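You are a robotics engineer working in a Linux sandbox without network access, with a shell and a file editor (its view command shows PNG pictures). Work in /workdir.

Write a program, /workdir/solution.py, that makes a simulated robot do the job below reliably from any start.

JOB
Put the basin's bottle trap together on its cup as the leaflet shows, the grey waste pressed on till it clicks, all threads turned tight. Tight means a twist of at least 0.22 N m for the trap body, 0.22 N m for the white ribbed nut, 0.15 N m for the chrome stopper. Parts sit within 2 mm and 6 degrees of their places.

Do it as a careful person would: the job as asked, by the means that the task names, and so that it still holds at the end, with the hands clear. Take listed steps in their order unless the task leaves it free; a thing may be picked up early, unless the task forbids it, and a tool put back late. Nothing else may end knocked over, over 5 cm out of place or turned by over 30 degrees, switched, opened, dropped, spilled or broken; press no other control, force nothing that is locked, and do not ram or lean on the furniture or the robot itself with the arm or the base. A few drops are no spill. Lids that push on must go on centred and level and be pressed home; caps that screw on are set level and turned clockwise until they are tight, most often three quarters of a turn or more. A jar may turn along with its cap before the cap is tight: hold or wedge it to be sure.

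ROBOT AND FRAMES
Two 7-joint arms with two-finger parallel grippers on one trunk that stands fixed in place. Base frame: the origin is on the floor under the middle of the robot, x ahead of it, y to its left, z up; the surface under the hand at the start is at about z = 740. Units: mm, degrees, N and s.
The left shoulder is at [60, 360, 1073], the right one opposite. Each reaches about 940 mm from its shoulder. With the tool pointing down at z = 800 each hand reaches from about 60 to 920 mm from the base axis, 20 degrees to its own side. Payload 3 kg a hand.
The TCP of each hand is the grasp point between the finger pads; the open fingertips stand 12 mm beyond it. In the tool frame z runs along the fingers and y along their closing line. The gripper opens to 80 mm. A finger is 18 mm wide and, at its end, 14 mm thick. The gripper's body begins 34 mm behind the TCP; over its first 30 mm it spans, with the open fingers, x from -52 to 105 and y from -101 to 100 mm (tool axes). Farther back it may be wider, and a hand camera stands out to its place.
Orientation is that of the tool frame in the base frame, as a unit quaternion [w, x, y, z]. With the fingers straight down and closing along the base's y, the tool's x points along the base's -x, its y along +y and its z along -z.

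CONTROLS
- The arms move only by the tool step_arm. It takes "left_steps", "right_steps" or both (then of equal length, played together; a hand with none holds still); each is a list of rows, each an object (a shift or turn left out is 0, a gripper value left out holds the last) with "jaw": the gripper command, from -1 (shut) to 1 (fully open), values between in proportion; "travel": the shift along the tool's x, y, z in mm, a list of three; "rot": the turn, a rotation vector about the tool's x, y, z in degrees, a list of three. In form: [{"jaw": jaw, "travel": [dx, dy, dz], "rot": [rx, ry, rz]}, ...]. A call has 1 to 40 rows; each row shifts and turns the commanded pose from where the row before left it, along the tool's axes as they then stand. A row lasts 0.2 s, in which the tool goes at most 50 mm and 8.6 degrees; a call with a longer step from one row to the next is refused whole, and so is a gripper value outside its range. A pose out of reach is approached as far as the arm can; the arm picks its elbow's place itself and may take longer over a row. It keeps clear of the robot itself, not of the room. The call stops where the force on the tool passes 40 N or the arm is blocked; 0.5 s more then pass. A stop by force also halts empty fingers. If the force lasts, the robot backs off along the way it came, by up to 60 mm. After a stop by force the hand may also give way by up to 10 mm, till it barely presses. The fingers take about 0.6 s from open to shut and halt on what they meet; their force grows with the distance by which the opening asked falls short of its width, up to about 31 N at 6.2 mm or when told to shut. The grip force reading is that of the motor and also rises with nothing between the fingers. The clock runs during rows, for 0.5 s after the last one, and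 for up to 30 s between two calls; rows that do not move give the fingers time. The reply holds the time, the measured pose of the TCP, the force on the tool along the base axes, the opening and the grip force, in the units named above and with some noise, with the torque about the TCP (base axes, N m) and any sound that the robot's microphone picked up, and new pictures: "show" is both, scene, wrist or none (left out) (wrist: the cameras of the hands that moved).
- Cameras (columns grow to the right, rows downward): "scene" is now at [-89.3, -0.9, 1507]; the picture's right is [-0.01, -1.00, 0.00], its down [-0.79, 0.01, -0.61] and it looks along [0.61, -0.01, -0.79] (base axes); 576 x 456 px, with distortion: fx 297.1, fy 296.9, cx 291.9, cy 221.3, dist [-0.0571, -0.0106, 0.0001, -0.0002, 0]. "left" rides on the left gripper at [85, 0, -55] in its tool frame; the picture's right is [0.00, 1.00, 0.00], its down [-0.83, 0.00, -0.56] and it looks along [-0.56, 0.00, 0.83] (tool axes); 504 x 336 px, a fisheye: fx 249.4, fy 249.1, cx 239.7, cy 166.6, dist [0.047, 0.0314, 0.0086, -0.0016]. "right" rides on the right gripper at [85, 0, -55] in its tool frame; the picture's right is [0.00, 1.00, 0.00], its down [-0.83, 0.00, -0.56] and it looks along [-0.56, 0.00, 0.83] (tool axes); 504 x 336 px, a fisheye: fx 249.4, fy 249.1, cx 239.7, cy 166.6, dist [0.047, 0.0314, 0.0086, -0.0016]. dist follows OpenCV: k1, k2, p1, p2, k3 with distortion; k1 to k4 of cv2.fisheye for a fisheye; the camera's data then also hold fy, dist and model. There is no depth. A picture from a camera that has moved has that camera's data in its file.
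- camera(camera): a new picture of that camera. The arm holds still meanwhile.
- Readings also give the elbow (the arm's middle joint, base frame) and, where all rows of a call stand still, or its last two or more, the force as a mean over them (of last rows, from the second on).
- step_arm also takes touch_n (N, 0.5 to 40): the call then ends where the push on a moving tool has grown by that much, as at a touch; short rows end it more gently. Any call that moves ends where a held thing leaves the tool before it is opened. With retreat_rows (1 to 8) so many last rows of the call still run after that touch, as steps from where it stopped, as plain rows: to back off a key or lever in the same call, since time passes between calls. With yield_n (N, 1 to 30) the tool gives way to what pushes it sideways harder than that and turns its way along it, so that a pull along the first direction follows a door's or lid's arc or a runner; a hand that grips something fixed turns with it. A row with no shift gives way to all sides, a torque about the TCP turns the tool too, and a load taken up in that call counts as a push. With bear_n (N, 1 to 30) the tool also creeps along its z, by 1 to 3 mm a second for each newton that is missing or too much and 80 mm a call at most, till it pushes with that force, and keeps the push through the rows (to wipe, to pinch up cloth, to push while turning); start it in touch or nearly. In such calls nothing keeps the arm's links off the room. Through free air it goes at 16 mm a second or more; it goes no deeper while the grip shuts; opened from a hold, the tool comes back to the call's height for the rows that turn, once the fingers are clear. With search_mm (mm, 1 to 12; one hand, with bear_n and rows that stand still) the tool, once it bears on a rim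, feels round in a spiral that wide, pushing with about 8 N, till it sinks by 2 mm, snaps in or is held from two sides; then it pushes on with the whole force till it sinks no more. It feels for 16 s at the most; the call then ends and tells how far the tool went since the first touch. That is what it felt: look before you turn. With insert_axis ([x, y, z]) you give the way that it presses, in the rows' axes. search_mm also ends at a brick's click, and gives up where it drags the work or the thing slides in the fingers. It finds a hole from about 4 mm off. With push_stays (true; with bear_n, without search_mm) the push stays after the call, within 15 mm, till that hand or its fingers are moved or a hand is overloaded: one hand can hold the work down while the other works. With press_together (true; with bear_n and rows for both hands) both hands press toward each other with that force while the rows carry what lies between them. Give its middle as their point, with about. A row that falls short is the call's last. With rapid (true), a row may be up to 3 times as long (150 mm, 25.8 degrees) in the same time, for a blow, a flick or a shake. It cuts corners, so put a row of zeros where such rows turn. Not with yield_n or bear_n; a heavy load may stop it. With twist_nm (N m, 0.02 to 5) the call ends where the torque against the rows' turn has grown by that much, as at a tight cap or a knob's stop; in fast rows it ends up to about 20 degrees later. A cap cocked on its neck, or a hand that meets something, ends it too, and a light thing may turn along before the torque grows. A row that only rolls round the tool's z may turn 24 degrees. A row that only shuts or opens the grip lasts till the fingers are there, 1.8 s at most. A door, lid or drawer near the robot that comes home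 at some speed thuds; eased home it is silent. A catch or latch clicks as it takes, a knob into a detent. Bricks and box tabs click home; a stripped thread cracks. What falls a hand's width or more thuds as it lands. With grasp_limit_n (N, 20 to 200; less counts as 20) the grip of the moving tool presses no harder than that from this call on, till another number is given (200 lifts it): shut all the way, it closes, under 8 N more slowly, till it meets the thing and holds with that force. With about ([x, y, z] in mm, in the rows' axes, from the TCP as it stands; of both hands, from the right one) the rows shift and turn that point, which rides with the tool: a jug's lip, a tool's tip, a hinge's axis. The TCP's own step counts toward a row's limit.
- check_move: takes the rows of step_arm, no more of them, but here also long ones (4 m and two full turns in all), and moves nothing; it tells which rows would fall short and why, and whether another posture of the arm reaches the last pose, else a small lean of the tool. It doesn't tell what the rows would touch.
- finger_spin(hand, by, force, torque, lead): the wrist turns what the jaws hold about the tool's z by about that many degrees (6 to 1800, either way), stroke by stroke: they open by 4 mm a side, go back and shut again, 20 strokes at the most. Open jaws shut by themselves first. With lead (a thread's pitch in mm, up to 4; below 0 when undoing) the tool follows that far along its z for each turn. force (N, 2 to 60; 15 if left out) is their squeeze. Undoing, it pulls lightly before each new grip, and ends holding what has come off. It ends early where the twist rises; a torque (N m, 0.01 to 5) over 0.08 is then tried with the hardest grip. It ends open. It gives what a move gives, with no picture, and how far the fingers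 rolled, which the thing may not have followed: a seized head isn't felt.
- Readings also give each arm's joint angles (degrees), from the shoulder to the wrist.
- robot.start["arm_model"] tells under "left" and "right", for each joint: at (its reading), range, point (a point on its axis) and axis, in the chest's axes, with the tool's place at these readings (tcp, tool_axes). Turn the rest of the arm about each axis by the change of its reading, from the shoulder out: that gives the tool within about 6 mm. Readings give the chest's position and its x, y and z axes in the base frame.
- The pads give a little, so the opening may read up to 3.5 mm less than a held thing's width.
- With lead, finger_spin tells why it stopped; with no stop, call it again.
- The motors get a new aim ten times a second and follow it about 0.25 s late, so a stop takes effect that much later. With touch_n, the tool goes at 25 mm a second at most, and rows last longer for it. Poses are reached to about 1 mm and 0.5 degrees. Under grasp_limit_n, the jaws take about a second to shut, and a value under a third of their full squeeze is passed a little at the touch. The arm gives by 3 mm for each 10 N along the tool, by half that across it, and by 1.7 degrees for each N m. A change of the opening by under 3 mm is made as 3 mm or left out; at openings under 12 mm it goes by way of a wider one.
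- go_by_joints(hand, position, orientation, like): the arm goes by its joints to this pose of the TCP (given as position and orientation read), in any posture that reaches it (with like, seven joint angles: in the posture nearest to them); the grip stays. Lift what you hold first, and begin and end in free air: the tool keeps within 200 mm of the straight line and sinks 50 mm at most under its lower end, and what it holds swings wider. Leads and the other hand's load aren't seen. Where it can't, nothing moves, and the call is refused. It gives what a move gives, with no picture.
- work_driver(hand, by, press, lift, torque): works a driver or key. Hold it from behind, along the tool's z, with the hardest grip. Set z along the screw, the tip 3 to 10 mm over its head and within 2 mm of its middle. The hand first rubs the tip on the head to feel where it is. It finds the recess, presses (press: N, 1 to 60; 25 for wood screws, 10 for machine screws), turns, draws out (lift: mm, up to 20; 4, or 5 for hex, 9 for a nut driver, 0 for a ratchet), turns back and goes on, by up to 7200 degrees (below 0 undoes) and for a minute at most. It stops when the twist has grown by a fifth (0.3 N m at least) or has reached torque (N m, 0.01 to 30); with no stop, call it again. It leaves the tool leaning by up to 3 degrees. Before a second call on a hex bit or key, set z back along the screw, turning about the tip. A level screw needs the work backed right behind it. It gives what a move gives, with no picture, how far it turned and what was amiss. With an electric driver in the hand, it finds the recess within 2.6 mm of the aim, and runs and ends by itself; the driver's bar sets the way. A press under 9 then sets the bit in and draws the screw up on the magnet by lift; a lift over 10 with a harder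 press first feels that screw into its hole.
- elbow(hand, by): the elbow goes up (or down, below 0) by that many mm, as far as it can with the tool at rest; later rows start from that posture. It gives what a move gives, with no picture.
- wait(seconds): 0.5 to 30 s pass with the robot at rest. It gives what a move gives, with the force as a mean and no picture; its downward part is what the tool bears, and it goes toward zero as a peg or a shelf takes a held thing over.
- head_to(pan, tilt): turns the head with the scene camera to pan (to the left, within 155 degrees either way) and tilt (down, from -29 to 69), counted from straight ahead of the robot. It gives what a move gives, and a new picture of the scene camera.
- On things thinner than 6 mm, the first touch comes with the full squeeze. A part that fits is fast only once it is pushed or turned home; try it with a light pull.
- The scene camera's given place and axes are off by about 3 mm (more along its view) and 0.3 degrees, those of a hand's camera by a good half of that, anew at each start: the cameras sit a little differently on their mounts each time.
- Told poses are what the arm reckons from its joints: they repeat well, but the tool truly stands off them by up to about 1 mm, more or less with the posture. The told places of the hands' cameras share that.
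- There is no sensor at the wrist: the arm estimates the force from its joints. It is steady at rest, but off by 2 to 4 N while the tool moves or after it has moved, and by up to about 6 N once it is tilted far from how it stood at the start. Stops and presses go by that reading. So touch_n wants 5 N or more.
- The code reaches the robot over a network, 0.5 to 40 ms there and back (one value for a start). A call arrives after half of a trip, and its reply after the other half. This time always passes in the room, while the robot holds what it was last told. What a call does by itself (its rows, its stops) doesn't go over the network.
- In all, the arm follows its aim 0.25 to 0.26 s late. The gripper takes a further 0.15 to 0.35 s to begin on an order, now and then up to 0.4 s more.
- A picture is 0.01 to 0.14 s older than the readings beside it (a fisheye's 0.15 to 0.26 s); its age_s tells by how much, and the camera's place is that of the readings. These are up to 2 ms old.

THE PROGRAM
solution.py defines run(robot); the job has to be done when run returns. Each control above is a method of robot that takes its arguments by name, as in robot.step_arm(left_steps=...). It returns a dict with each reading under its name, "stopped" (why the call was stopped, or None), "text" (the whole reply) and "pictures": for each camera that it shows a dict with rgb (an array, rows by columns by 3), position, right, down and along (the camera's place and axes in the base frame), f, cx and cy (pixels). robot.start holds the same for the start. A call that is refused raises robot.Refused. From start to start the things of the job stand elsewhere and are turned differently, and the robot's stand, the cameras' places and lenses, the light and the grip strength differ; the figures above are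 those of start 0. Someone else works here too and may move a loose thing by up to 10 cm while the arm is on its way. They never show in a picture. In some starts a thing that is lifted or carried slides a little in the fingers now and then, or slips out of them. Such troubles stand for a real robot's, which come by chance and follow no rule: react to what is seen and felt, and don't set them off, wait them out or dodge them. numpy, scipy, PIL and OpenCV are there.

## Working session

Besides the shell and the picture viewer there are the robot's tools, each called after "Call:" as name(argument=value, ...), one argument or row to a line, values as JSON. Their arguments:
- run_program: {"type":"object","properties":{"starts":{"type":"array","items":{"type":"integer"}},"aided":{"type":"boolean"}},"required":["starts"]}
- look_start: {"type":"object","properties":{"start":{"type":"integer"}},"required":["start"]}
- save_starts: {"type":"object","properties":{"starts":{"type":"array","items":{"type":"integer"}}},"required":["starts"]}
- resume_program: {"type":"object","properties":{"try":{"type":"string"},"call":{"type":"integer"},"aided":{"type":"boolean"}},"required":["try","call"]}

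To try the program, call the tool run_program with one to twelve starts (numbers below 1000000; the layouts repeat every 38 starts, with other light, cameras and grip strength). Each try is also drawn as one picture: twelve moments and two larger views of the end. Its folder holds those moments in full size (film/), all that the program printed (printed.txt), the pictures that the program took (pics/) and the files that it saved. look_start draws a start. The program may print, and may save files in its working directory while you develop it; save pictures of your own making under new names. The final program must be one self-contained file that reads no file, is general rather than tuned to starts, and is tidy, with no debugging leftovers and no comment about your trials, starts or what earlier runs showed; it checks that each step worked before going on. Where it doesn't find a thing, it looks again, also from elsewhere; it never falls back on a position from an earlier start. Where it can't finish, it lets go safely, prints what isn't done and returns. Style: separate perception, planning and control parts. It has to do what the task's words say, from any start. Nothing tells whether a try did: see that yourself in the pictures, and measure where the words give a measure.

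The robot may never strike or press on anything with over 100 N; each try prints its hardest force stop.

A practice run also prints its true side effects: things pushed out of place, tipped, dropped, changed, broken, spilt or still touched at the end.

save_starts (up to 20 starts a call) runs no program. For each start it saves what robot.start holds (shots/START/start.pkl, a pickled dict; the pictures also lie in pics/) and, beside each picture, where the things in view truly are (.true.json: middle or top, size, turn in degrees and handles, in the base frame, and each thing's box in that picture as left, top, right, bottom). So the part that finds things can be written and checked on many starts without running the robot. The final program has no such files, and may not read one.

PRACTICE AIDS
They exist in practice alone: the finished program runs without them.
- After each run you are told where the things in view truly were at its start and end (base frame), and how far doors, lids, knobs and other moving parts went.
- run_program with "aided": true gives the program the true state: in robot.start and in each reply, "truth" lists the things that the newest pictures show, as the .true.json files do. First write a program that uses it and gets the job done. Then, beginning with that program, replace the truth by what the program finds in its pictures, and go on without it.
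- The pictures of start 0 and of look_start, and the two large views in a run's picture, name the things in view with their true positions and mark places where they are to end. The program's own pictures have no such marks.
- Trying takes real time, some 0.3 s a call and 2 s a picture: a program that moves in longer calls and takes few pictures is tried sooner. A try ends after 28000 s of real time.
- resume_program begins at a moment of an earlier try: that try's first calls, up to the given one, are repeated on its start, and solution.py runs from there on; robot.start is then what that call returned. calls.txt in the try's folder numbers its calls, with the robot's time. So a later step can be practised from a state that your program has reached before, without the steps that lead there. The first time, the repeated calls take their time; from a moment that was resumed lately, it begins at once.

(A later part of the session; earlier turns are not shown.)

```bash
cd /workdir && cat src/a_geometry.py
```

```text
"""Puts a basin's bottle trap together on its cup with a two-armed robot.

The file has five parts: geometry and shapes, perception, planning, control, and
the job itself. Units are mm, degrees, N and N m. A pose is a 4x4 matrix (or a
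stack of them), in the base frame unless it says otherwise.
"""
import contextlib
import copy
import functools
import itertools
from dataclasses import dataclass, replace

import cv2
import numpy as np
from scipy.spatial.transform import Rotation

# ======================================================================
# Geometry and shapes
# ======================================================================

X, Y, Z = np.eye(3)


class Trouble(Exception):
    """A step did not go as it should."""


def shift(x=0.0, y=0.0, z=0.0):
    pose = np.eye(4)
    pose[:3, 3] = x, y, z
    return pose


def turn(axis, degrees):
    pose = np.eye(4)
    pose[:3, :3] = cv2.Rodrigues(np.radians(degrees) * np.asarray(axis, float))[0]
    return pose


def moved(pose, offset):
    """The pose shifted along the base axes."""
    change = np.zeros(np.shape(offset)[:-1] + (4, 4))
    change[..., :3, 3] = offset
    return pose + change


def placed(pose, position):
    """The pose with its origin put there."""
    return moved(pose, position - pose[:3, 3])


def spun(pose, axis, degrees, about):
    """The pose turned about a line through the point `about`."""
    return moved(turn(axis, degrees) @ moved(pose, -about), about)


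def carry(pose, points):
    """Points of a frame, in the frame that `pose` is given in."""
    return points @ np.swapaxes(pose[..., :3, :3], -1, -2) + pose[..., None, :3, 3]


def inverse(pose):
    return np.linalg.inv(pose)


def norm(vectors):
    return np.linalg.norm(vectors, axis=-1)


def altitude(points):
    return points[..., 2]


def tilt_of(pose):
    """Angle between the pose's z and the vertical."""
    return np.degrees(np.arccos(np.clip(pose[..., 2, 2], -1, 1)))


def heading_of(vector):
    return np.degrees(np.arctan2(vector[1], vector[0]))


def axis_angle(first, second):
    """Angle between the z axes of two poses."""
    return tilt_of(inverse(first) @ second)


def levelled(pose):
    """The pose with its z turned upright by the shortest way."""
    side = np.cross(pose[:3, 2], Z)
    return spun(pose, side / (norm(side) + 1e-12), tilt_of(pose), pose[:3, 3])


def steps(count):
    """Evenly spread angles round a circle."""
    return np.arange(count) * 360.0 / count


def circle(radius, z, count):
    angles = np.radians(steps(count))
    return np.c_[radius * np.cos(angles), radius * np.sin(angles), np.full(count, z)]


TOOL_DOWN = turn(Y, 180)


@dataclass
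class Piece:
    """A solid of revolution about the z of `frame`.

    tubes: (inner radius, outer radius, bottom, top) of the stuff it is made of.
    rims: (radius, height) of the circles that show as edges in a picture.
    """
    frame: np.ndarray
    tubes: list
    rims: list


class Shape:
    """A rigid thing made of pieces; its origin is the middle of its foot."""

    def __init__(self, *pieces):
        self.pieces = pieces
        self.hull = np.vstack([
            carry(piece.frame, circle(outer, z, 16))
            for piece in pieces for _, outer, bottom, top in piece.tubes
            for z in np.linspace(bottom, top, 2 + int((top - bottom) / 25))])
        rims = [carry(piece.frame, circle(radius, z, 6 + int(radius * 1.2)))
                for piece in pieces for radius, z in piece.rims] or [np.zeros((0, 3))]
        self.rim_points = np.vstack(rims)
        self.rim_ways = np.vstack([(np.roll(rim, -1, 0) - np.roll(rim, 1, 0)) / 2 for rim in rims])
        self.skin = np.vstack([
            carry(piece.frame, circle(radius, z, 12))
            for piece in pieces for inner, outer, bottom, top in piece.tubes
            for radius, z in [((inner + outer) / 2, bottom), ((inner + outer) / 2, top)]
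            + [(outer, z) for z in np.arange(bottom + 6, top - 4, 16)]])
        self.height = self.hull[:, 2].max()
        self.middle = np.array([0, 0, self.height / 2])
        self.reach = norm(self.hull - self.middle).max()

    def topped(self, other, height):
        """This shape with another one sitting at that height."""
        return Shape(*self.pieces, *(Piece(shift(z=height) @ p.frame, p.tubes, p.rims)
                                     for p in other.pieces))

    def crown(self, depth=30):
        """The round top of this shape, down to that depth."""
        pieces = []
        for piece in self.pieces:
            cut = self.height - depth - piece.frame[2, 3]
            tubes = [(inner, outer, max(bottom, cut), top) for inner, outer, bottom, top in piece.tubes if top > cut]
            if tubes and tilt_of(piece.frame) < 1:
                pieces.append(Piece(piece.frame, tubes, [rim for rim in piece.rims if rim[1] > cut]))
        return Shape(*pieces)

    def distance(self, points):
        """How far points (in the shape's frame) are from the stuff; 0 inside."""
        nearest = np.full(points.shape[:-1], np.inf)
        for piece in self.pieces:
            local = (points - piece.frame[:3, 3]) @ piece.frame[:3, :3]
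            radius, z = np.hypot(local[..., 0], local[..., 1]), local[..., 2]
            for inner, outer, bottom, top in piece.tubes:
                across = np.maximum(np.maximum(inner - radius, radius - outer), 0)
                along = np.maximum(np.maximum(bottom - z, z - top), 0)
                nearest = np.minimum(nearest, np.hypot(across, along))
        return nearest

    def outline(self, eye):
        """Points on the edges that show from the eye, and the stretch of edge each stands for."""
        points, ways = [self.rim_points], [self.rim_ways]
        for piece in self.pieces:
            x, y, _ = (eye - piece.frame[:3, 3]) @ piece.frame[:3, :3]
            for _, outer, bottom, top in piece.tubes:
                count = int((top - bottom) / 4.5)
                if count > 1 and np.hypot(x, y) > outer + 1:
                    angles = np.arctan2(y, x) + np.repeat([-1, 1], count) * np.arccos(outer / np.hypot(x, y))
                    heights = bottom + (top - bottom) * np.tile(np.arange(count) + 0.5, 2) / count
                    points.append(carry(piece.frame, np.c_[outer * np.cos(angles), outer * np.sin(angles), heights]))
                    ways.append(np.tile(piece.frame[:3, 2] * (top - bottom) / count, (2 * count, 1)))
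        points, ways = np.vstack(points), np.vstack(ways)
        shown = ~self.hides(points, eye)
        return points[shown], ways[shown]

    def hides(self, points, eye, skin=0.25):
        """Which of the points the shape hides from the eye (both in its frame)."""
        hidden = np.zeros(len(points), bool)
        for piece in self.pieces:
            start = (points - piece.frame[:3, 3]) @ piece.frame[:3, :3]
            way = (eye - points) @ piece.frame[:3, :3] + 1e-9
            inner, outer, bottom, top = np.array(piece.tubes, float).T[:, :, None]
            enter = (bottom + skin - start[:, 2]) / way[:, 2]
            leave = (top - skin - start[:, 2]) / way[:, 2]
            first = np.maximum(np.minimum(enter, leave), 1.6 / norm(way))     # edges are rounded off
            last = np.minimum(np.maximum(enter, leave), 1)
            a = way[:, 0] ** 2 + way[:, 1] ** 2
            b = start[:, 0] * way[:, 0] + start[:, 1] * way[:, 1]
            c = start[:, 0] ** 2 + start[:, 1] ** 2
            closest = np.minimum(np.maximum(-b / a, first), last)
            near, at_first, at_last = ((a * t + 2 * b) * t + c for t in (closest, first, last))
            walled = (np.maximum(at_first, at_last) > (inner + skin) ** 2) | (inner == 0)
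            hidden |= ((first < last) & (near < (outer - skin) ** 2) & walled).any(0)
        return hidden


def round_shape(tubes, rims):
    return Shape(Piece(np.eye(4), tubes, rims))


SHAPES = {
    'cup': round_shape([(0, 27.1, 0, 3), (19.3, 27.1, 3, 36), (19.3, 22.4, 36, 52)],
                       [(27, 2.1), (26.9, 36.7), (22.45, 51.5), (19.35, 52.4)]),
    'seal': round_shape([(23, 27.4, 0, 5)], [(23.45, 0.7), (23.05, 4.3), (27.35, 0.5), (27.5, 4.9)]),
    'body': Shape(
        Piece(np.eye(4), [(23.4, 28.2, 0, 14.2), (0, 25.6, 14.2, 58.6), (0, 22, 58.6, 62.5), (16.2, 20.6, 62.5, 84)],
              [(28.3, 1.4), (24.4, 0), (27.95, 14.2), (25.6, 58.6), (21.5, 62.5), (20.5, 83.7), (16.2, 83.4)]),
        Piece(shift(z=36.5) @ turn(Y, 90), [(0, 17.4, 20, 44), (0, 21.2, 44, 57.5)],
              [(21, 44.3), (20.5, 57.5), (15.6, 57.5)])),
    'pipe': round_shape([(13.2, 15.8, 0, 92)], [(13.25, 0), (13.25, 92.3), (15.9, 0.8), (16, 91.6)]),
    'washer': round_shape([(16.4, 20.3, 0, 9)], [(16.75, 1), (16.4, 8.1), (20.25, 0.3), (20.3, 9.1)]),
    'nut': round_shape([(21, 25.6, 0, 19), (16.3, 25.6, 19, 22)],
                       [(25.6, 1.5), (21.1, 1.5), (25.55, 21.4), (16.4, 22.45)]),
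    'waste': round_shape([(16.5, 20.4, 0, 25), (16.5, 28, 25, 29), (16.5, 19.7, 29, 33), (0, 16.5, 18, 22),
                          (0, 4, 22, 50)],
                         [(20.5, 0.9), (16.6, 0), (27.9, 25.3), (28.05, 29), (19.7, 32.7), (16.5, 33.2), (3.3, 50.3)]),
    'gasket': round_shape([(20.6, 28, 0, 6)], [(20.6, 1.1), (20.6, 5.5), (28.2, 0.9), (27.95, 6)]),
    'strainer': round_shape([(4.2, 14, 0, 8.8), (4.2, 28.6, 8.8, 10.6), (4.2, 27, 10.6, 12)],
                            [(14, 0), (28.8, 9.6), (27.15, 12), (4.3, 12.2)]),
    'stopper': round_shape([(0, 10, 0, 12.5), (0, 18.1, 12.5, 22), (0, 8, 22, 24)],
                           [(4.2, 0.6), (10.15, 0), (17.9, 12.4), (18.15, 20.8), (17.6, 22)]),
}

# The tilts at which each part can rest on a level surface.
REST_TILTS = {'cup': (0, 90), 'seal': (0,), 'body': (0, 93), 'pipe': (0, 90), 'washer': (0,), 'nut': (0, 90, 180),
              'waste': (0, 73, 138), 'gasket': (0,), 'strainer': (0, 31, 180), 'stopper': (0, 56, 171)}
ON_RAILS = ('seal', 'gasket')


@dataclass
class Part:
    """How a part is handled. The first three heights are of its foot over the cup's; the others count from its foot."""
    title: str
    meets: float              # where it first meets the trap
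    lands: float              # where it stops when it is put on
    seat: float               # where it sits in the end
    grip: float               # height of the TCP in a straight grip
    pivot: float              # height about which a slanted grip is turned
    width: float              # finger gap when it is held
    aside: float = 0.0        # how far off its axis a ring is gripped by its wall
    soft: bool = False        # it squashes between the fingers
    press: tuple = None       # finger gap and height of the face for pressing it down
    pitch: float = None       # of its thread
    tight: float = None       # the twist that it must have
    spare_handles: tuple = ()  # other round places by which it can be moved

    @property
    def opening(self):
        return 16.0 if self.aside else self.width + (28 if self.soft else 16)

    @property
    def ring(self):
        return self.soft or self.aside > 0


# In the leaflet's order.
PARTS = {
    'cup': Part('trap cup', 0, 0, 0, 30, 24, 53),
    'seal': Part('red seal', 52, 50.5, 36, 13.5, 4, 5, aside=24.2, press=(47, 5)),
    'body': Part('trap body', 52, 47, 41, 77, 73, 40.7, press=(24, 84), pitch=2.0, tight=0.22,
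                 spare_handles=(shift(51, 0, 36.5) @ turn(Y, 90),)),
    'pipe': Part('chrome pipe', 125, 81, 81, 82, 76, 30.8, press=(14, 92),
                 spare_handles=(shift(z=46), shift(z=16))),
    'washer': Part('blue washer', 173, 169, 125, 16, 7, 5.5, aside=17.5, press=(34.5, 9)),
    'nut': Part('white ribbed nut', 173, 122, 116, 26, 17, 50, press=(38, 22), pitch=2.0, tight=0.22),
    'waste': Part('grey waste', 173, 160, 155, 29, 27, 54.6, press=(43, 29)),
    'gasket': Part('black gasket', 188, 188, 184, 12.5, 4, 40, soft=True, press=(43, 6)),
    'strainer': Part('chrome strainer', 205, 183, 182, 16, 10, 55, press=(24, 12)),
    'stopper': Part('chrome stopper', 205, 202, 194, 22, 17, 35.2, press=(18, 22), pitch=1.25, tight=0.15),
}


def by_girth(name):
    """How a part is handled when it is pinched across its whole girth, just to be moved."""
    part, girth = PARTS[name], 2 * max(outer for _, outer, _, _ in SHAPES[name].pieces[0].tubes)
    return replace(part, aside=0.0, soft=part.ring, width=girth - (14 if part.ring else 3))


def by_foot(name):
    """How a part that lies upside down is handled."""
    return replace(PARTS[name], width=2 * SHAPES[name].pieces[0].tubes[0][1] - 1, grip=-4.5)


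def built(name, with_it=True):
    """The shape of the trap when it is built up to this part."""
    shape = SHAPES['cup']
    for other in list(PARTS)[1:list(PARTS).index(name) + with_it]:
        shape = shape.topped(SHAPES[other], PARTS[other].seat)
    return shape


TABLE_Z = 740.0
BOARD_Z = 750.0
BOARD_HALF = np.array([140.0, 330.0])
BOARD_DOUBT = 4.0             # how far its edges may be from where they are seen
RAIL_Z = 758.0
RAILS = round_shape([(0, 33, 0, RAIL_Z - BOARD_Z)], [])
LEAFLET_HALF = 210.0          # half its width; its origin is the middle of its front edge
LEAFLET_TOP = np.array([135.0, 265.0])   # how far back and how high its upper edge is
LEAFLET_DEPTH = 193.0


def finger_balls(gap):
    """Balls (x, y, z, radius) in the tool frame that cover the fingers."""
    tips = [(x, out, z, 2) for x in (-7, 0, 7) for out in (2, 7.5, 13) for z in (10, 3, -4)]
    shanks = [(x, out, z, 6) for x in (-4.5, 4.5) for out, z in ((14, -10), (19, -18), (20, -28), (8, -30))]
    finger = np.array(tips + shanks, float) + [0, gap / 2, 0, 0]
    return np.vstack([finger, finger * [1, -1, 1, 1]])


HAND_BALLS = np.array(
    [(x, y, -48, 14) for x in (-13, 0, 13) for y in np.linspace(-87, 87, 13)]      # front of the palm
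    + [(0, y, -75, 31) for y in np.linspace(-72, 72, 7)]                           # back of the palm
    + [(-38, 0, -66, 18), (-38, 0, -84, 18)]                                       # cable box
    + [(88, 0, -60, 23), (55, 0, -80, 15)]                                         # camera and its stay
    + [(0, y, -122, 28) for y in (-60, 60)] + [(0, 0, -135, 50), (0, 0, -205, 60)],  # last two links
    float)


def hand_balls(gap):
    return np.vstack([finger_balls(gap), HAND_BALLS])


@dataclass
class Thing:
    shape: Shape
    pose: np.ndarray

    @property
    def middle(self):
        return carry(self.pose, self.shape.middle[None])[0]

    def distance(self, points):
        local = (points - self.pose[:3, 3]) @ self.pose[:3, :3]
        rough = norm(local - self.shape.middle) - self.shape.reach
        near = rough < 110
        rough[near] = self.shape.distance(local[near])
        return rough

    def hides(self, points, eye, skin=0.25):
        local = carry(inverse(self.pose), np.vstack([points, eye]))
        return self.shape.hides(local[:-1], local[-1], skin)


class World:
    """Where everything is known to be."""

    def __init__(self):
        self.board = None
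        self.leaflet = None
        self.wall = None          # how far to the right of the board's middle
        self.rails = []
        self.idle_arm = None      # balls round the arm that is not at work
        self.things = {}          # by name; 'cup' is the trap as far as it is built
        self.misgrips = []        # tool poses at which a grip on the present part went wrong

    def but_with(self, name, thing):
        """The world as it would be with a thing in another place or gone, and neither arm in the way."""
        world = copy.copy(self)
        world.things = {key: value for key, value in {**self.things, name: thing}.items() if value}
        world.idle_arm = None
        return world

    def past_board(self, points):
        """How far points lie outside the board's outline, seen from above; below 0 inside."""
        local = (points - self.board[:3, 3]) @ self.board[:3, :2]
        return (abs(local) - BOARD_HALF).max(-1)

    def floor_at(self, points):
        return np.where(self.past_board(points) < 0, BOARD_Z, TABLE_Z)

    def floor_distance(self, points):
        distance = points[..., 2] - TABLE_Z
        if self.board is not None:
            distance = np.minimum(distance, np.maximum(self.past_board(points) - BOARD_DOUBT, points[..., 2] - BOARD_Z))
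        for rails in self.rails:
            distance = np.minimum(distance, rails.distance(points))
        return distance

    def leaflet_distance(self, points):
        if self.leaflet is None:
            return np.full(points.shape[:-1], np.inf)
        back, side, up = np.moveaxis((points - self.leaflet[:3, 3]) @ self.leaflet[:3, :3], -1, 0)
        face = (up * LEAFLET_TOP[0] - back * LEAFLET_TOP[1]) / norm(LEAFLET_TOP)
        return np.max([face, abs(side) - LEAFLET_HALF, up - LEAFLET_TOP[1], back - LEAFLET_DEPTH], 0) - 10

    def wall_distance(self, points):
        return (points - self.board[:3, 3]) @ self.board[:3, 1] + self.wall

    def headroom(self, points):
        """How far points are above anything that may stand under them, seen or not."""
        tops = np.full(points.shape[:-1], SHAPES['pipe'].height)
        if trap := self.things.get('cup'):
            tops = np.maximum(tops, trap.shape.height * (norm((points - trap.middle)[..., :2]) < 110))
        return points[..., 2] - BOARD_Z - tops

    def things_distance(self, points, but=()):
        distance = np.minimum(self.leaflet_distance(points), self.wall_distance(points))
        for *middle, radius in self.idle_arm if self.idle_arm is not None else ():
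            distance = np.minimum(distance, norm(points - middle) - radius)
        for name, thing in self.things.items():
            if name not in but:
                distance = np.minimum(distance, thing.distance(points))
        return distance

    def distance(self, points, but=()):
        return np.minimum(self.floor_distance(points), self.things_distance(points, but))
```

```bash
cd /workdir && cat src/b_perception.py src/b_search.py
```

```text
# ======================================================================
# Perception
# ======================================================================

CAMERA_MOUNT = shift(85, 0, -55) @ turn(Y, -34.25) @ turn(Z, 90)


class View:
    """A picture, and the camera that took it."""

    def __init__(self, picture, tool=None, mount=None, gap=None):
        self.rgb = picture['rgb']
        self.size = np.array(self.rgb.shape[1::-1])
        self.focal = np.array([picture['f'], picture['fy']])
        self.centre = np.array([picture['cx'], picture['cy']]) - 0.5
        self.lens = np.array(picture['dist'])
        self.fisheye = picture['model'] == 'fisheye'
        self.camera = shift(*picture['position'])
        self.camera[:3, :3] = Rotation.from_matrix(
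            np.array([picture['right'], picture['down'], picture['along']]).T).as_matrix()
        self.fingers = np.zeros((0, 4))
        if tool is not None:
            self.tool = moved(self.camera @ inverse(shift(*-mount[:3, 3]) @ mount), tool[:3, 3] - self.camera[:3, 3])
            self.camera = self.tool @ mount
            self.fingers = finger_balls(gap)
        self.eye = self.camera[:3, 3]
        self.smooth = cv2.GaussianBlur(self.rgb.astype(np.float32), (0, 0), 0.7)
        self.tone = np.log(self.smooth + 4)

    def project(self, points):
        local = (points - self.camera[:3, 3]) @ self.camera[:3, :3]
        aside = np.hypot(local[..., 0], local[..., 1]) + 1e-9
        angle = np.arctan2(aside, local[..., 2])
        if self.fisheye:
            radius = angle * np.polyval([*self.lens[3::-1], 1], np.minimum(angle, 1.3) ** 2)
        else:
            slope = np.tan(np.minimum(angle, 1.0))
            radius = slope * np.polyval([*self.lens[1::-1], 1], slope ** 2)
        return local[..., :2] * (radius / aside)[..., None] * self.focal + self.centre

    def shows(self, pixels):
        return ((pixels > 1) & (pixels < self.size - 2)).all(-1)

    def fingers_hide(self, points):
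        if not len(self.fingers):
            return np.zeros(len(points), bool)
        sight, middles = points - self.eye, carry(self.tool, self.fingers[:, :3]) - self.eye
        length = norm(sight)[:, None]
        along = sight @ middles.T / length
        nearest = np.minimum(along, length)
        return ((middles ** 2).sum(1) - nearest * (2 * along - nearest) < (self.fingers[:, 3] + 2.2) ** 2).any(1)


def sample(image, pixels):
    """The image's values at fractional pixel places (an array of at least two axes, then u and v)."""
    flat = pixels.reshape(-1, pixels.shape[-2], 2).astype(np.float32)
    values = cv2.remap(image, flat, None, cv2.INTER_LINEAR, borderMode=cv2.BORDER_REPLICATE)
    return values.reshape(pixels.shape[:-1] + image.shape[2:])


def plan_grid(frame, half, cell):
    """Points of a level grid round the frame's origin; rows run along its x."""
    rows, columns = (np.arange(-reach, reach + cell / 2, cell) for reach in half)
    local = np.stack(np.broadcast_arrays(rows[:, None], columns, 0.0), -1)
    return carry(frame, local)


def surfaces(views, points):
    """The share of the views in which each point looks like wood, dark board or paper."""
    votes = np.zeros((4,) + points.shape[:-1], np.float32)
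    for view in views:
        pixels = view.project(points)
        tone = sample(view.tone, pixels)
        shown = view.shows(pixels)
        warmth = tone[..., 0] - tone[..., 2]
        wood = shown & (warmth > 0.45)
        if wood.any():
            wood = shown & (warmth > np.median(warmth[wood]) - 0.25)
            pale = tone.mean(-1) > np.median(tone[wood].mean(-1)) + 0.3
            votes += [wood, shown & ~wood & ~pale, shown & ~wood & pale, shown]
    return votes[:3] / np.maximum(votes[3], 1)


def best_placing(views, frame, half, cell, turns, pattern):
    """Where near the frame a pattern fits the surfaces best.

    The pattern holds a weight for wood, board and paper in each of its cells.
    """
    best = (-np.inf, None)
    for degrees in turns:
        turned = frame @ turn(Z, degrees)
        points = plan_grid(turned, np.add(half, (np.array(pattern.shape[1:]) - 1) / 2 * cell), cell)
        score = sum(cv2.matchTemplate(seen, weights, cv2.TM_CCORR)
                    for seen, weights in zip(surfaces(views, points), pattern.astype(np.float32)))
        place = np.array(np.unravel_index(score.argmax(), score.shape)) * cell - half
        best = max(best, (score.max(), turned @ shift(*place)), key=lambda found: found[0])
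    return best[1]


def find_board(views, guess=None):
    """The pose of the parts board's top: anywhere ahead, or else close to a guess."""
    cell = 5.0 if guess is None else 2.0
    past = (abs(plan_grid(np.eye(4), BOARD_HALF + 30, cell)[..., :2]) - BOARD_HALF).max(-1)
    inside = np.clip(-past / cell, -1, 1) * np.where(past > -30, 1, 0.2)
    pattern = np.stack([-inside, np.maximum(inside, -0.3), 0 * inside])
    if guess is None:
        return best_placing(views, shift(620, 0, BOARD_Z), (250, 400), cell, np.arange(-30, 31, 1.5), pattern)
    return best_placing(views, guess, (16, 16), cell, np.arange(-2, 2.1, 0.25), pattern)


def find_leaflet(views, board):
    """The pose of the leaflet's stand, from the edge on which its sheet meets the table."""
    back, side, _ = np.moveaxis(plan_grid(np.eye(4), (40, LEAFLET_HALF + 40), 5.0), -1, 0)
    sheet = np.where((back > 0) & (abs(side) < LEAFLET_HALF + 2), 1.0, -1.0)
    pattern = np.stack([-sheet, np.maximum(sheet, 0) / 2, sheet])
    behind = board @ shift(BOARD_HALF[0] + 140, 0, TABLE_Z - BOARD_Z)
    return best_placing(views, behind, (150, 250), 5.0, np.arange(-40, 41, 2), pattern)


def find_wall(views, board):
    """How far to the right of the board's middle the table ends; a wall may stand there."""
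    points = plan_grid(board @ shift(z=TABLE_Z - BOARD_Z), (BOARD_HALF[0] + 100, 900), 5.0)
    wood = cv2.morphologyEx(surfaces(views, points)[0], cv2.MORPH_OPEN, np.ones((3, 9)))
    ends = [900 - 5.0 * np.argmax(row > 0.5) for row in wood if (row[:100] > 0.5).any()]
    return float(np.median(ends)) - 20 if ends else BOARD_HALF[1] + 150


class Pads:
    """The outline of the open fingers' dark pads, in the tool frame."""

    SIDES = np.array([[(8.65, 43.3, 9.25), (8.65, 47, 9.3)], [(9.05, 49.2, 6.2), (9.25, 49.2, -3.6)],
                      [(5.9, 47.55, -6.75), (-3.8, 47.85, -6.45)], [(-7.2, 47.3, -6.7), (-7.2, 42.6, -6.6)]])
    middle = np.zeros(3)

    def outline(self, _):
        starts, ends = np.vstack([self.SIDES, self.SIDES[:, ::-1] * [1, -1, 1]]).swapaxes(0, 1)
        return np.linspace(starts, ends, 8, axis=1).reshape(-1, 3), np.repeat((ends - starts) / 4, 8, 0)


class Trace:
    """The edges of a shape as they should lie in a view."""

    def __init__(self, shape, pose, view, blockers=()):
        points, ways = shape.outline((view.eye - pose[:3, 3]) @ pose[:3, :3])
        points, ways = carry(pose, points), ways @ pose[:3, :3].T
        pixels = view.project(points)
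        along = (view.project(points + ways / 20) - pixels) * 20
        self.whole_length = norm(along).sum()
        keep = view.shows(pixels) & ~view.fingers_hide(points)
        for thing in blockers:
            keep &= ~thing.hides(points, view.eye, skin=-1.0)
        self.view, self.points, self.pixels = view, points[keep], pixels[keep]
        self.lengths = norm(along[keep])
        self.normals = along[keep] @ [[0, 1], [-1, 0]] / (self.lengths[:, None] + 1e-9)

    def edges_across(self, reach):
        """Offsets along the normals (px), and how clear an edge each point has at each of them."""
        offsets = np.arange(-reach - 1, reach + 1.1, 0.5)
        across = self.pixels[:, None] + offsets[:, None] * self.normals[:, None]
        aside = self.normals[:, None] @ [[0, 1], [-1, 0]]
        profile = sum(sample(self.view.smooth, across + step * aside) for step in (-1, 0, 1)) / 3
        slope = norm(profile[:, 2:] - profile[:, :-2])
        before, here, after = slope[:, :-2], slope[:, 1:-1], slope[:, 2:]
        contrast = here / (profile[:, 2:-2].mean(-1) + 25)
        return (offsets[2:-2] + (before - after) / np.minimum(before - 2 * here + after, -1e-6) / 4,
                np.where((here >= before) & (here > after), clearness(contrast), 0))

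    def nearest_edges(self, reach):
        """For each point: how far along its normal the likeliest edge lies (px), and how clear it is."""
        offsets, clear = self.edges_across(reach)
        best = np.arange(len(clear)), (clear * np.exp(-np.linspace(-1, 1, clear.shape[1]) ** 2)).argmax(1)
        return offsets[best] * (clear[best] > 0), clear[best]

    def slopes(self, middle, axes):
        """How far each point goes along its normal (px) for a mm along and a degree about each axis."""
        motions = np.concatenate([np.broadcast_to(axes.T[:, None], (3,) + self.points.shape),
                                  np.radians(np.cross(axes.T[:, None], self.points - middle))])
        return ((self.view.project(self.points + motions / 10) - self.pixels) * self.normals).sum(-1) * 10


def clearness(contrast):
    """0 to 1: how surely a change of colour (per px, as a share of the brightness) is an edge."""
    return contrast ** 2 / (contrast ** 2 + 0.07 ** 2)


def traces(shape, pose, views, blockers):
    return [trace for trace in (Trace(shape, pose, view, blockers) for view in views) if len(trace.points) > 5]


def nudged(shape, pose, step, axes):
    return moved(spun(pose, axes @ step[3:], 1, Thing(shape, pose).middle), axes @ step[:3])


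def leap(shape, pose, views, slack, blockers=(), axes=np.eye(3), reach=10):
    """Of many poses within the slack, about the one whose outline lies on the most edges."""
    shown = traces(shape, pose, views, blockers)
    if not shown:
        return pose
    slopes = np.hstack([trace.slopes(Thing(shape, pose).middle, axes) for trace in shown]).astype(np.float32)
    clear = np.vstack([trace.edges_across(reach)[1] * trace.lengths[:, None] for trace in shown]).astype(np.float32)
    chance = np.random.default_rng(0)
    leaders = np.zeros((1, 6))
    for spread, blur in ((0.8, 3.0), (0.35, 2.3), (0.15, 1.8)):
        tries = np.vstack([leaders, chance.choice(leaders, 800) + chance.normal(0, spread, (800, 6)) * slack])
        columns = (tries.astype(np.float32) @ slopes + reach) * 2
        rows = np.broadcast_to(np.arange(len(clear), dtype=np.float32), columns.shape)
        score = cv2.remap(cv2.GaussianBlur(clear, (0, 1), blur), columns, rows, cv2.INTER_LINEAR).sum(1)
        score *= 1 - 0.03 * ((tries / np.maximum(slack, 1e-3)) ** 2).sum(1)
        leaders = tries[np.argsort(-score)[:12]]
    return nudged(shape, pose, leaders[0], axes)


def refine(shape, pose, views, slack, blockers=(), axes=np.eye(3), reaches=(2.5, 2, 1.5, 1.5)):
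    """Fits the pose to the nearest edges in the views.

    `slack` tells how far the first pose may be off: mm along and degrees about each of the `axes`.
    """
    change = np.zeros(6)
    stiffness = np.diag(1 / np.maximum(slack, 1e-3) ** 2)
    for reach in reaches:
        matrix, vector = stiffness.copy(), -stiffness @ change
        for trace in traces(shape, pose, views, blockers):
            offsets, clear = trace.nearest_edges(reach)
            slopes = trace.slopes(Thing(shape, pose).middle, axes)
            weights = clear * trace.lengths / 8 / (1 + (2 * offsets / reach) ** 2)
            matrix += slopes * weights @ slopes.T
            vector += slopes * weights @ offsets
        step = np.linalg.solve(matrix, vector)
        change += step
        pose = nudged(shape, pose, step, axes)
    return pose


def fit(shape, pose, views, slack, blockers=(), axes=np.eye(3)):
    """The pose near the given one at which the shape matches the views best."""
    return refine(shape, leap(shape, pose, views, np.array(slack), blockers, axes), views, slack, blockers, axes)


def find_mount(picture):
    """Where a hand's camera truly sits on the tool, from how it sees the open fingers."""
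    view = View(picture)
    view.camera = CAMERA_MOUNT
    trace = Trace(Pads(), np.eye(4), view)
    grid = np.stack(np.meshgrid(*[np.arange(-7, 7.1, 0.5)] * 2, np.arange(-4, 4.1, 2)), -1).reshape(-1, 3)
    offsets = grid @ CAMERA_MOUNT[:3, :3].T
    pixels = view.project(trace.points + offsets[:, None])
    darker = sample(view.tone, pixels - 1.5 * trace.normals) - sample(view.tone, pixels + 1.5 * trace.normals)
    rough = shift(*offsets[np.clip(darker.mean(-1), -0.5, 0.5).sum(1).argmax()])
    return inverse(refine(Pads(), rough, [view], (9, 9, 9, 0, 0, 0), reaches=(2, 2, 1.5, 1.5))) @ CAMERA_MOUNT


SEEN, CLEAR = 0.2, 0.35   # the least scores at which a loose part is believed, and the trap or a part on it
SURE = 0.5                # the score under which a loose part is studied further
DIRECTIONS = 8
LOOSE = np.array([3, 3, 4, 8, 8, 8])     # how far a rough pose may be off
EDGE_TILT = 20            # of a low part that stands half on the board
PROPPED_TILT = 70         # of a long part that lies with one end on something
# Brightness, warmth and greenness beside the board's (as logarithms): the lowest and highest usual values.
COLOURS = {'pale': ((0.45, 0.08, 0), (2, 0.2, 0.04)), 'grey': ((-0.2, 0.03, 0), (0.5, 0.08, 0.02)),
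           'red': ((-0.6, 0.75, -0.6), (0.2, 1.5, -0.28)), 'blue': ((-0.9, -1.3, -0.08), (0.2, -0.6, 0.05)),
           'black': ((-2, 0, -0.03), (-0.65, 0.15, 0.03))}
PART_COLOURS = {'waste': 'grey', 'seal': 'red', 'washer': 'blue', 'gasket': 'black'}
MIRRORS = ('pipe', 'stopper')     # much of their chrome shows the colour of what they stand on


def edge_maps(image):
    """For each direction: how clear an edge that runs that way is at each pixel."""
    across, down = (cv2.Sobel(image, -1, *order, scale=1 / 8) for order in ((1, 0), (0, 1)))
    add = np.ones((1, 3), np.float32)
    first, second = cv2.transform(down * down - across * across, add), cv2.transform(-2 * across * down, add)
    size = np.hypot(first, second) + 1e-6
    clear = clearness(np.sqrt(size) / (cv2.transform(image, add / 3) + 25))
    maps = [clear * np.maximum((first * np.cos(angle) + second * np.sin(angle)) / size, 0) ** 2
            for angle in np.radians(steps(DIRECTIONS)).astype(np.float32)]
    return np.array([edges - cv2.blur(edges, (11, 11)) for edges in maps])


def direction_of(ways):
    """The edge map that goes with each way (to the right and down in the picture)."""
    return np.round(np.arctan2(ways[:, 1], ways[:, 0]) / np.pi * DIRECTIONS).astype(int) % DIRECTIONS


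def balanced(ways):
    """Weights for stretches of edge, such that long straight runs count for less."""
    lengths, directions = norm(ways), direction_of(ways)
    return lengths / np.sqrt(np.bincount(directions, lengths)[directions] + 1e-6)


def colour_maps(view, board):
    """How like each of the parts' colours each pixel is."""
    pixels = view.project(plan_grid(board, BOARD_HALF - 10, 12))
    shown = view.shows(pixels) & (pixels[..., 1] < 0.7 * view.size[1])
    if shown.sum() < 12:
        return np.full((len(COLOURS),) + view.tone.shape[:2], 0.5, np.float32)
    mix = np.array([[1 / 3, 1 / 3, 1 / 3], [1, 0, -1], [-0.5, 1, -0.5]], np.float32)
    colour = cv2.transform(view.tone - np.median(sample(view.tone, pixels)[shown], 0), mix)
    return np.array([np.exp(-(((colour - np.clip(colour, *usual)) / [0.35, 0.12, 0.12]) ** 2).sum(-1))
                     for usual in COLOURS.values()], np.float32)


def colour_of(name):
    return list(COLOURS).index(PART_COLOURS.get(name, 'pale'))


def view_worth(view, points, pixels):
    """How well a view shows each point: from above, from near, and clear of the fingers."""
    sight = view.eye - points
    clear = view.shows(pixels) & (pixels[..., 1] < 0.7 * view.size[1])
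    return (clear * 250 ** 2 * sight[..., 2] ** 4 / (sight ** 2).sum(-1) ** 3).astype(np.float32)


def grounded(name, ways):
    """Poses of a part by (heading, tilt, roll), with its middle over the origin and its lowest point at 0."""
    shape = SHAPES[name]
    poses = [turn(Z, heading) @ turn(Y, tilt) @ turn(Z, roll) @ shift(*-shape.middle) for heading, tilt, roll in ways]
    return [moved(pose, -carry(pose, shape.hull)[:, 2].min() * Z) for pose in poses]


def usual_poses(name):
    """The ways in which a part mostly lies."""
    shape, ways = SHAPES[name], []
    for tilt in REST_TILTS[name] + (EDGE_TILT if shape.height < 60 else PROPPED_TILT,) + (90,) * PARTS[name].ring:
        lying = tilt % 180 > 0
        headings = steps(max(int(shape.reach * 0.6), 18) if lying or name == 'body' else 1)
        ways += itertools.product(headings, [tilt], (-90, 90) if name == 'body' and lying else (0,))
    return grounded(name, ways)


def all_poses(name):
    """Poses of a part that are spread evenly over all the ways it can be turned."""
    return grounded(name, [(heading, tilt, roll) for tilt in range(0, 181, 18)
                           for heading in steps(1 + int(19 * np.sin(np.radians(tilt))))
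                           for roll in steps(15 if name == 'body' else 1)])


class Survey:
    """The edges and colours that some views agree on, in a stack of plans over an area of the table."""

    CELL = np.array([2.0, 2.0, 5.0])
    BORDER = 32
    NIL, UNIT = 80, 175       # how a cue is kept in one byte

    def __init__(self, views, world, frame, half):
        self.world, self.frame = world, moved(frame, (TABLE_Z - frame[2, 3]) * Z)
        grid = plan_grid(self.frame, np.add(half, self.BORDER * self.CELL[0]), self.CELL[0])
        self.spots = grid[self.BORDER:-self.BORDER, self.BORDER:-self.BORDER]
        self.colours = {view: colour_maps(view, world.board) for view in views}
        self.plans = []
        for level in np.arange(0, 125, self.CELL[2]):
            points, cues, worths = grid + level * Z, 0, 0
            for view, maps in self.colours.items():
                pixels = view.project(points)
                worth = view_worth(view, points, pixels)
                cues += worth * np.array([*edge_maps(sample(view.smooth, pixels)), *(sample(m, pixels) for m in maps)])
                worths += worth
            cues *= self.UNIT / np.maximum(worths, 0.02)
            self.plans.append(np.clip(cues + (self.NIL + 0.5), 0, 255).astype(np.uint8))

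    def gather(self, points, cues, weights):
        """For each spot: the weighted mean of the cues at these offsets from it."""
        rows, columns = self.spots.shape[:2]
        total = np.zeros((rows, columns), np.float32)
        cells = np.round(points / self.CELL).astype(int) + [self.BORDER, self.BORDER, 0]
        for (row, column, level), cue, share in zip(cells, cues, weights / (weights.cumsum() + 1e-9)):
            cv2.accumulateWeighted(self.plans[level][cue, row:row + rows, column:column + columns], total, share)
        return (total - self.NIL) / self.UNIT

    def match(self, name, pose):
        """For each spot: how well the part, seen from above in this pose, fits there."""
        shape, eye = SHAPES[name], carry(inverse(pose), 300 * Z[None])[0]
        points, ways = shape.outline(eye)
        ways = ways @ pose[1::-1, :3].T
        skin = shape.skin[~shape.hides(shape.skin, eye)]
        edges = self.gather(carry(pose, points), direction_of(ways), balanced(ways))
        colour = self.gather(carry(pose, skin), [DIRECTIONS + colour_of(name)] * len(skin), np.ones(len(skin)))
        return edges * (0.25 + colour)

    def likely_poses(self, name, rests, free, count=16):
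        """The best few placings of the part in any of the `rests`, with no more than two of a kind at one spot."""
        past, found = self.world.past_board(self.spots), []
        floors = {TABLE_Z: past > -15, BOARD_Z: past < 30}
        if name in ON_RAILS:
            floors[RAIL_Z] = past < 0
        for rest in rests:
            on_edge = abs(tilt_of(rest) - EDGE_TILT) < 1
            for floor, allowed in ({TABLE_Z: abs(past) < 25} if on_edge else floors).items():
                pose = moved(rest, (floor - TABLE_Z) * Z)
                score = self.match(name, pose) * (allowed & free)
                for _ in range(5):
                    row, column = np.unravel_index(score.argmax(), score.shape)
                    found.append((score[row, column], self.spots[row, column], pose))
                    cv2.circle(score, (column, row), 12, 0, -1)
        kept = []
        for _, spot, pose in sorted(found, key=lambda entry: -entry[0]):
            rivals = [other for place, other in kept
                      if norm(place - spot) < 30 and abs(tilt_of(pose) - tilt_of(other)) < 1]
            if len(rivals) < 2 and all(norm(pose - other).max() > 0.7 for other in rivals):
                kept.append((spot, pose))
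            if len(kept) == count:
                break
        return [moved(self.frame, spot - self.frame[:3, 3]) @ pose for spot, pose in kept]


def fitness(shape, pose, views, blockers=()):
    """0 to 1: the share of the shape's outline that lies on clear edges in the views."""
    found, seen = 0.0, 0.0
    for trace in traces(shape, pose, views, blockers):
        offsets, clear = trace.nearest_edges(2)
        share = trace.lengths.sum() / trace.whole_length
        found += share * np.average(clear * np.exp(-(offsets / 1.2) ** 2),
                                    weights=balanced(trace.normals * trace.lengths[:, None]))
        seen += share
    return found / max(seen, 0.4)


def colour_match(name, pose, views, colours, blockers=()):
    """0 to 1: how well the views show the part's colour where it should be."""
    matches = [[0.5]]
    for view in views:
        skin = carry(pose, SHAPES[name].skin)
        for thing in (Thing(SHAPES[name], pose), *blockers):
            skin = skin[~thing.hides(skin, view.eye)]
        pixels = view.project(skin)
        if view.shows(pixels).any():
            matches.append(sample(colours[view][colour_of(name)], pixels[None, view.shows(pixels)])[0])
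    return min(np.concatenate(matches).mean() / (0.35 if name in MIRRORS else 1), 1)


def settle(name, pose, views, world):
    """Fits a part that rests on the table, the board or its rails: its fitness and its pose."""
    shape = SHAPES[name]
    free = fit(shape, leap(shape, pose, views, LOOSE), views, LOOSE)
    middle, hull = Thing(shape, free).middle, carry(free, shape.hull)
    sunk = (world.floor_at(hull) - hull[:, 2]).max()
    straddles = np.ptp(world.floor_at(hull)) > 0
    belief = 0.95 if straddles and abs(sunk) < 4 else 0.7
    tilt = min(REST_TILTS[name], key=lambda rest: abs(rest - tilt_of(free)))
    side = np.cross(Z, free[:3, 2])
    resting = spun(free, side / (norm(side) + 1e-12), tilt - tilt_of(free), middle)
    lowest = carry(resting, shape.hull)[:, 2].min()
    floor = world.floor_at(middle)
    if name in ON_RAILS and lowest > (BOARD_Z + RAIL_Z) / 2:
        floor = RAIL_Z
    resting = fit(shape, moved(resting, (floor - lowest) * Z), views, (3, 3, 0, 0, 0, 6))
    return max((belief * fitness(shape, free, views), free), (fitness(shape, resting, views), resting),
               key=lambda fit: fit[0])


def sightings(name, poses, views, world, colours):
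    """(score, Thing) for each of the rough poses, once fitted to the views that show it best."""
    found = []
    for pose in poses:
        middle = Thing(SHAPES[name], pose).middle
        worth = {view: view_worth(view, middle, view.project(middle)) for view in views}
        best = [view for view in sorted(views, key=worth.get)[-3:] if worth[view] > 0.02]
        if best:
            score, pose = settle(name, pose, best, world)
            found.append((score * (0.4 + 0.6 * colour_match(name, pose, best, colours)), Thing(SHAPES[name], pose)))
    return found


def overlap(first, second):
    """Whether two things take up the same ground."""
    plans = [cv2.convexHull(carry(thing.pose, thing.shape.hull)[:, :2].astype(np.float32))
             for thing in (first, second)]
    return cv2.intersectConvexConvex(*plans)[0] > 0.3 * min(map(cv2.contourArea, plans))


def find_parts(views, world, names, frame, half, ruled_out=(), poses_of=usual_poses):
    """{name: (score, Thing)}: the set of sightings in an area, but for some places, that explains the views best."""
    survey = Survey(views, world, frame, half)
    free = world.things_distance(survey.spots + 15 * Z, but=names) > 8
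    for place in ruled_out:
        free &= norm((survey.spots - place)[..., :2]) > 25
    others = [thing for name, thing in world.things.items() if name not in names]
    sets = [(0.0, {})]
    for name in names:
        poses = survey.likely_poses(name, poses_of(name), free)
        options = [(score, thing) for score, thing in sightings(name, poses, views, world, survey.colours)
                   if not any(overlap(thing, other) for other in others)]
        sets += [(total + score * thing.shape.reach, {**found, name: (score, thing)})
                 for total, found in sets for score, thing in options
                 if not any(norm(thing.middle - other.middle) < 90 and overlap(thing, other)
                            for _, other in found.values())]
        sets = sorted(sets, key=lambda entry: -entry[0])[:60]
    return sets[0][1]


def study_part(views, world, name, near, half=36):
    """(score, Thing) for one part in close views, whichever way it lies."""
    shape, options = SHAPES[name], [(0.0, None)]
    colours = {view: colour_maps(view, world.board) for view in views}
    for poses_of in (usual_poses, all_poses) if views else ():
        if found := find_parts(views, world, [name], placed(world.board, near), (half, half), (), poses_of).get(name):
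            poses = [moved(rest, found[1].middle - Thing(shape, rest).middle) for rest in usual_poses(name)]
            poses += [moved(found[1].pose, offset) for offset in circle(10, 0, 8)]
            poses = [leap(shape, pose, views, LOOSE) for pose in poses]
            poses.sort(key=lambda pose: -fitness(shape, pose, views))
            options += [found] + sightings(name, poses[:6], views, world, colours)
        if any(score > SURE for score, _ in options):
            break
    return max(options, key=lambda option: option[0])
```

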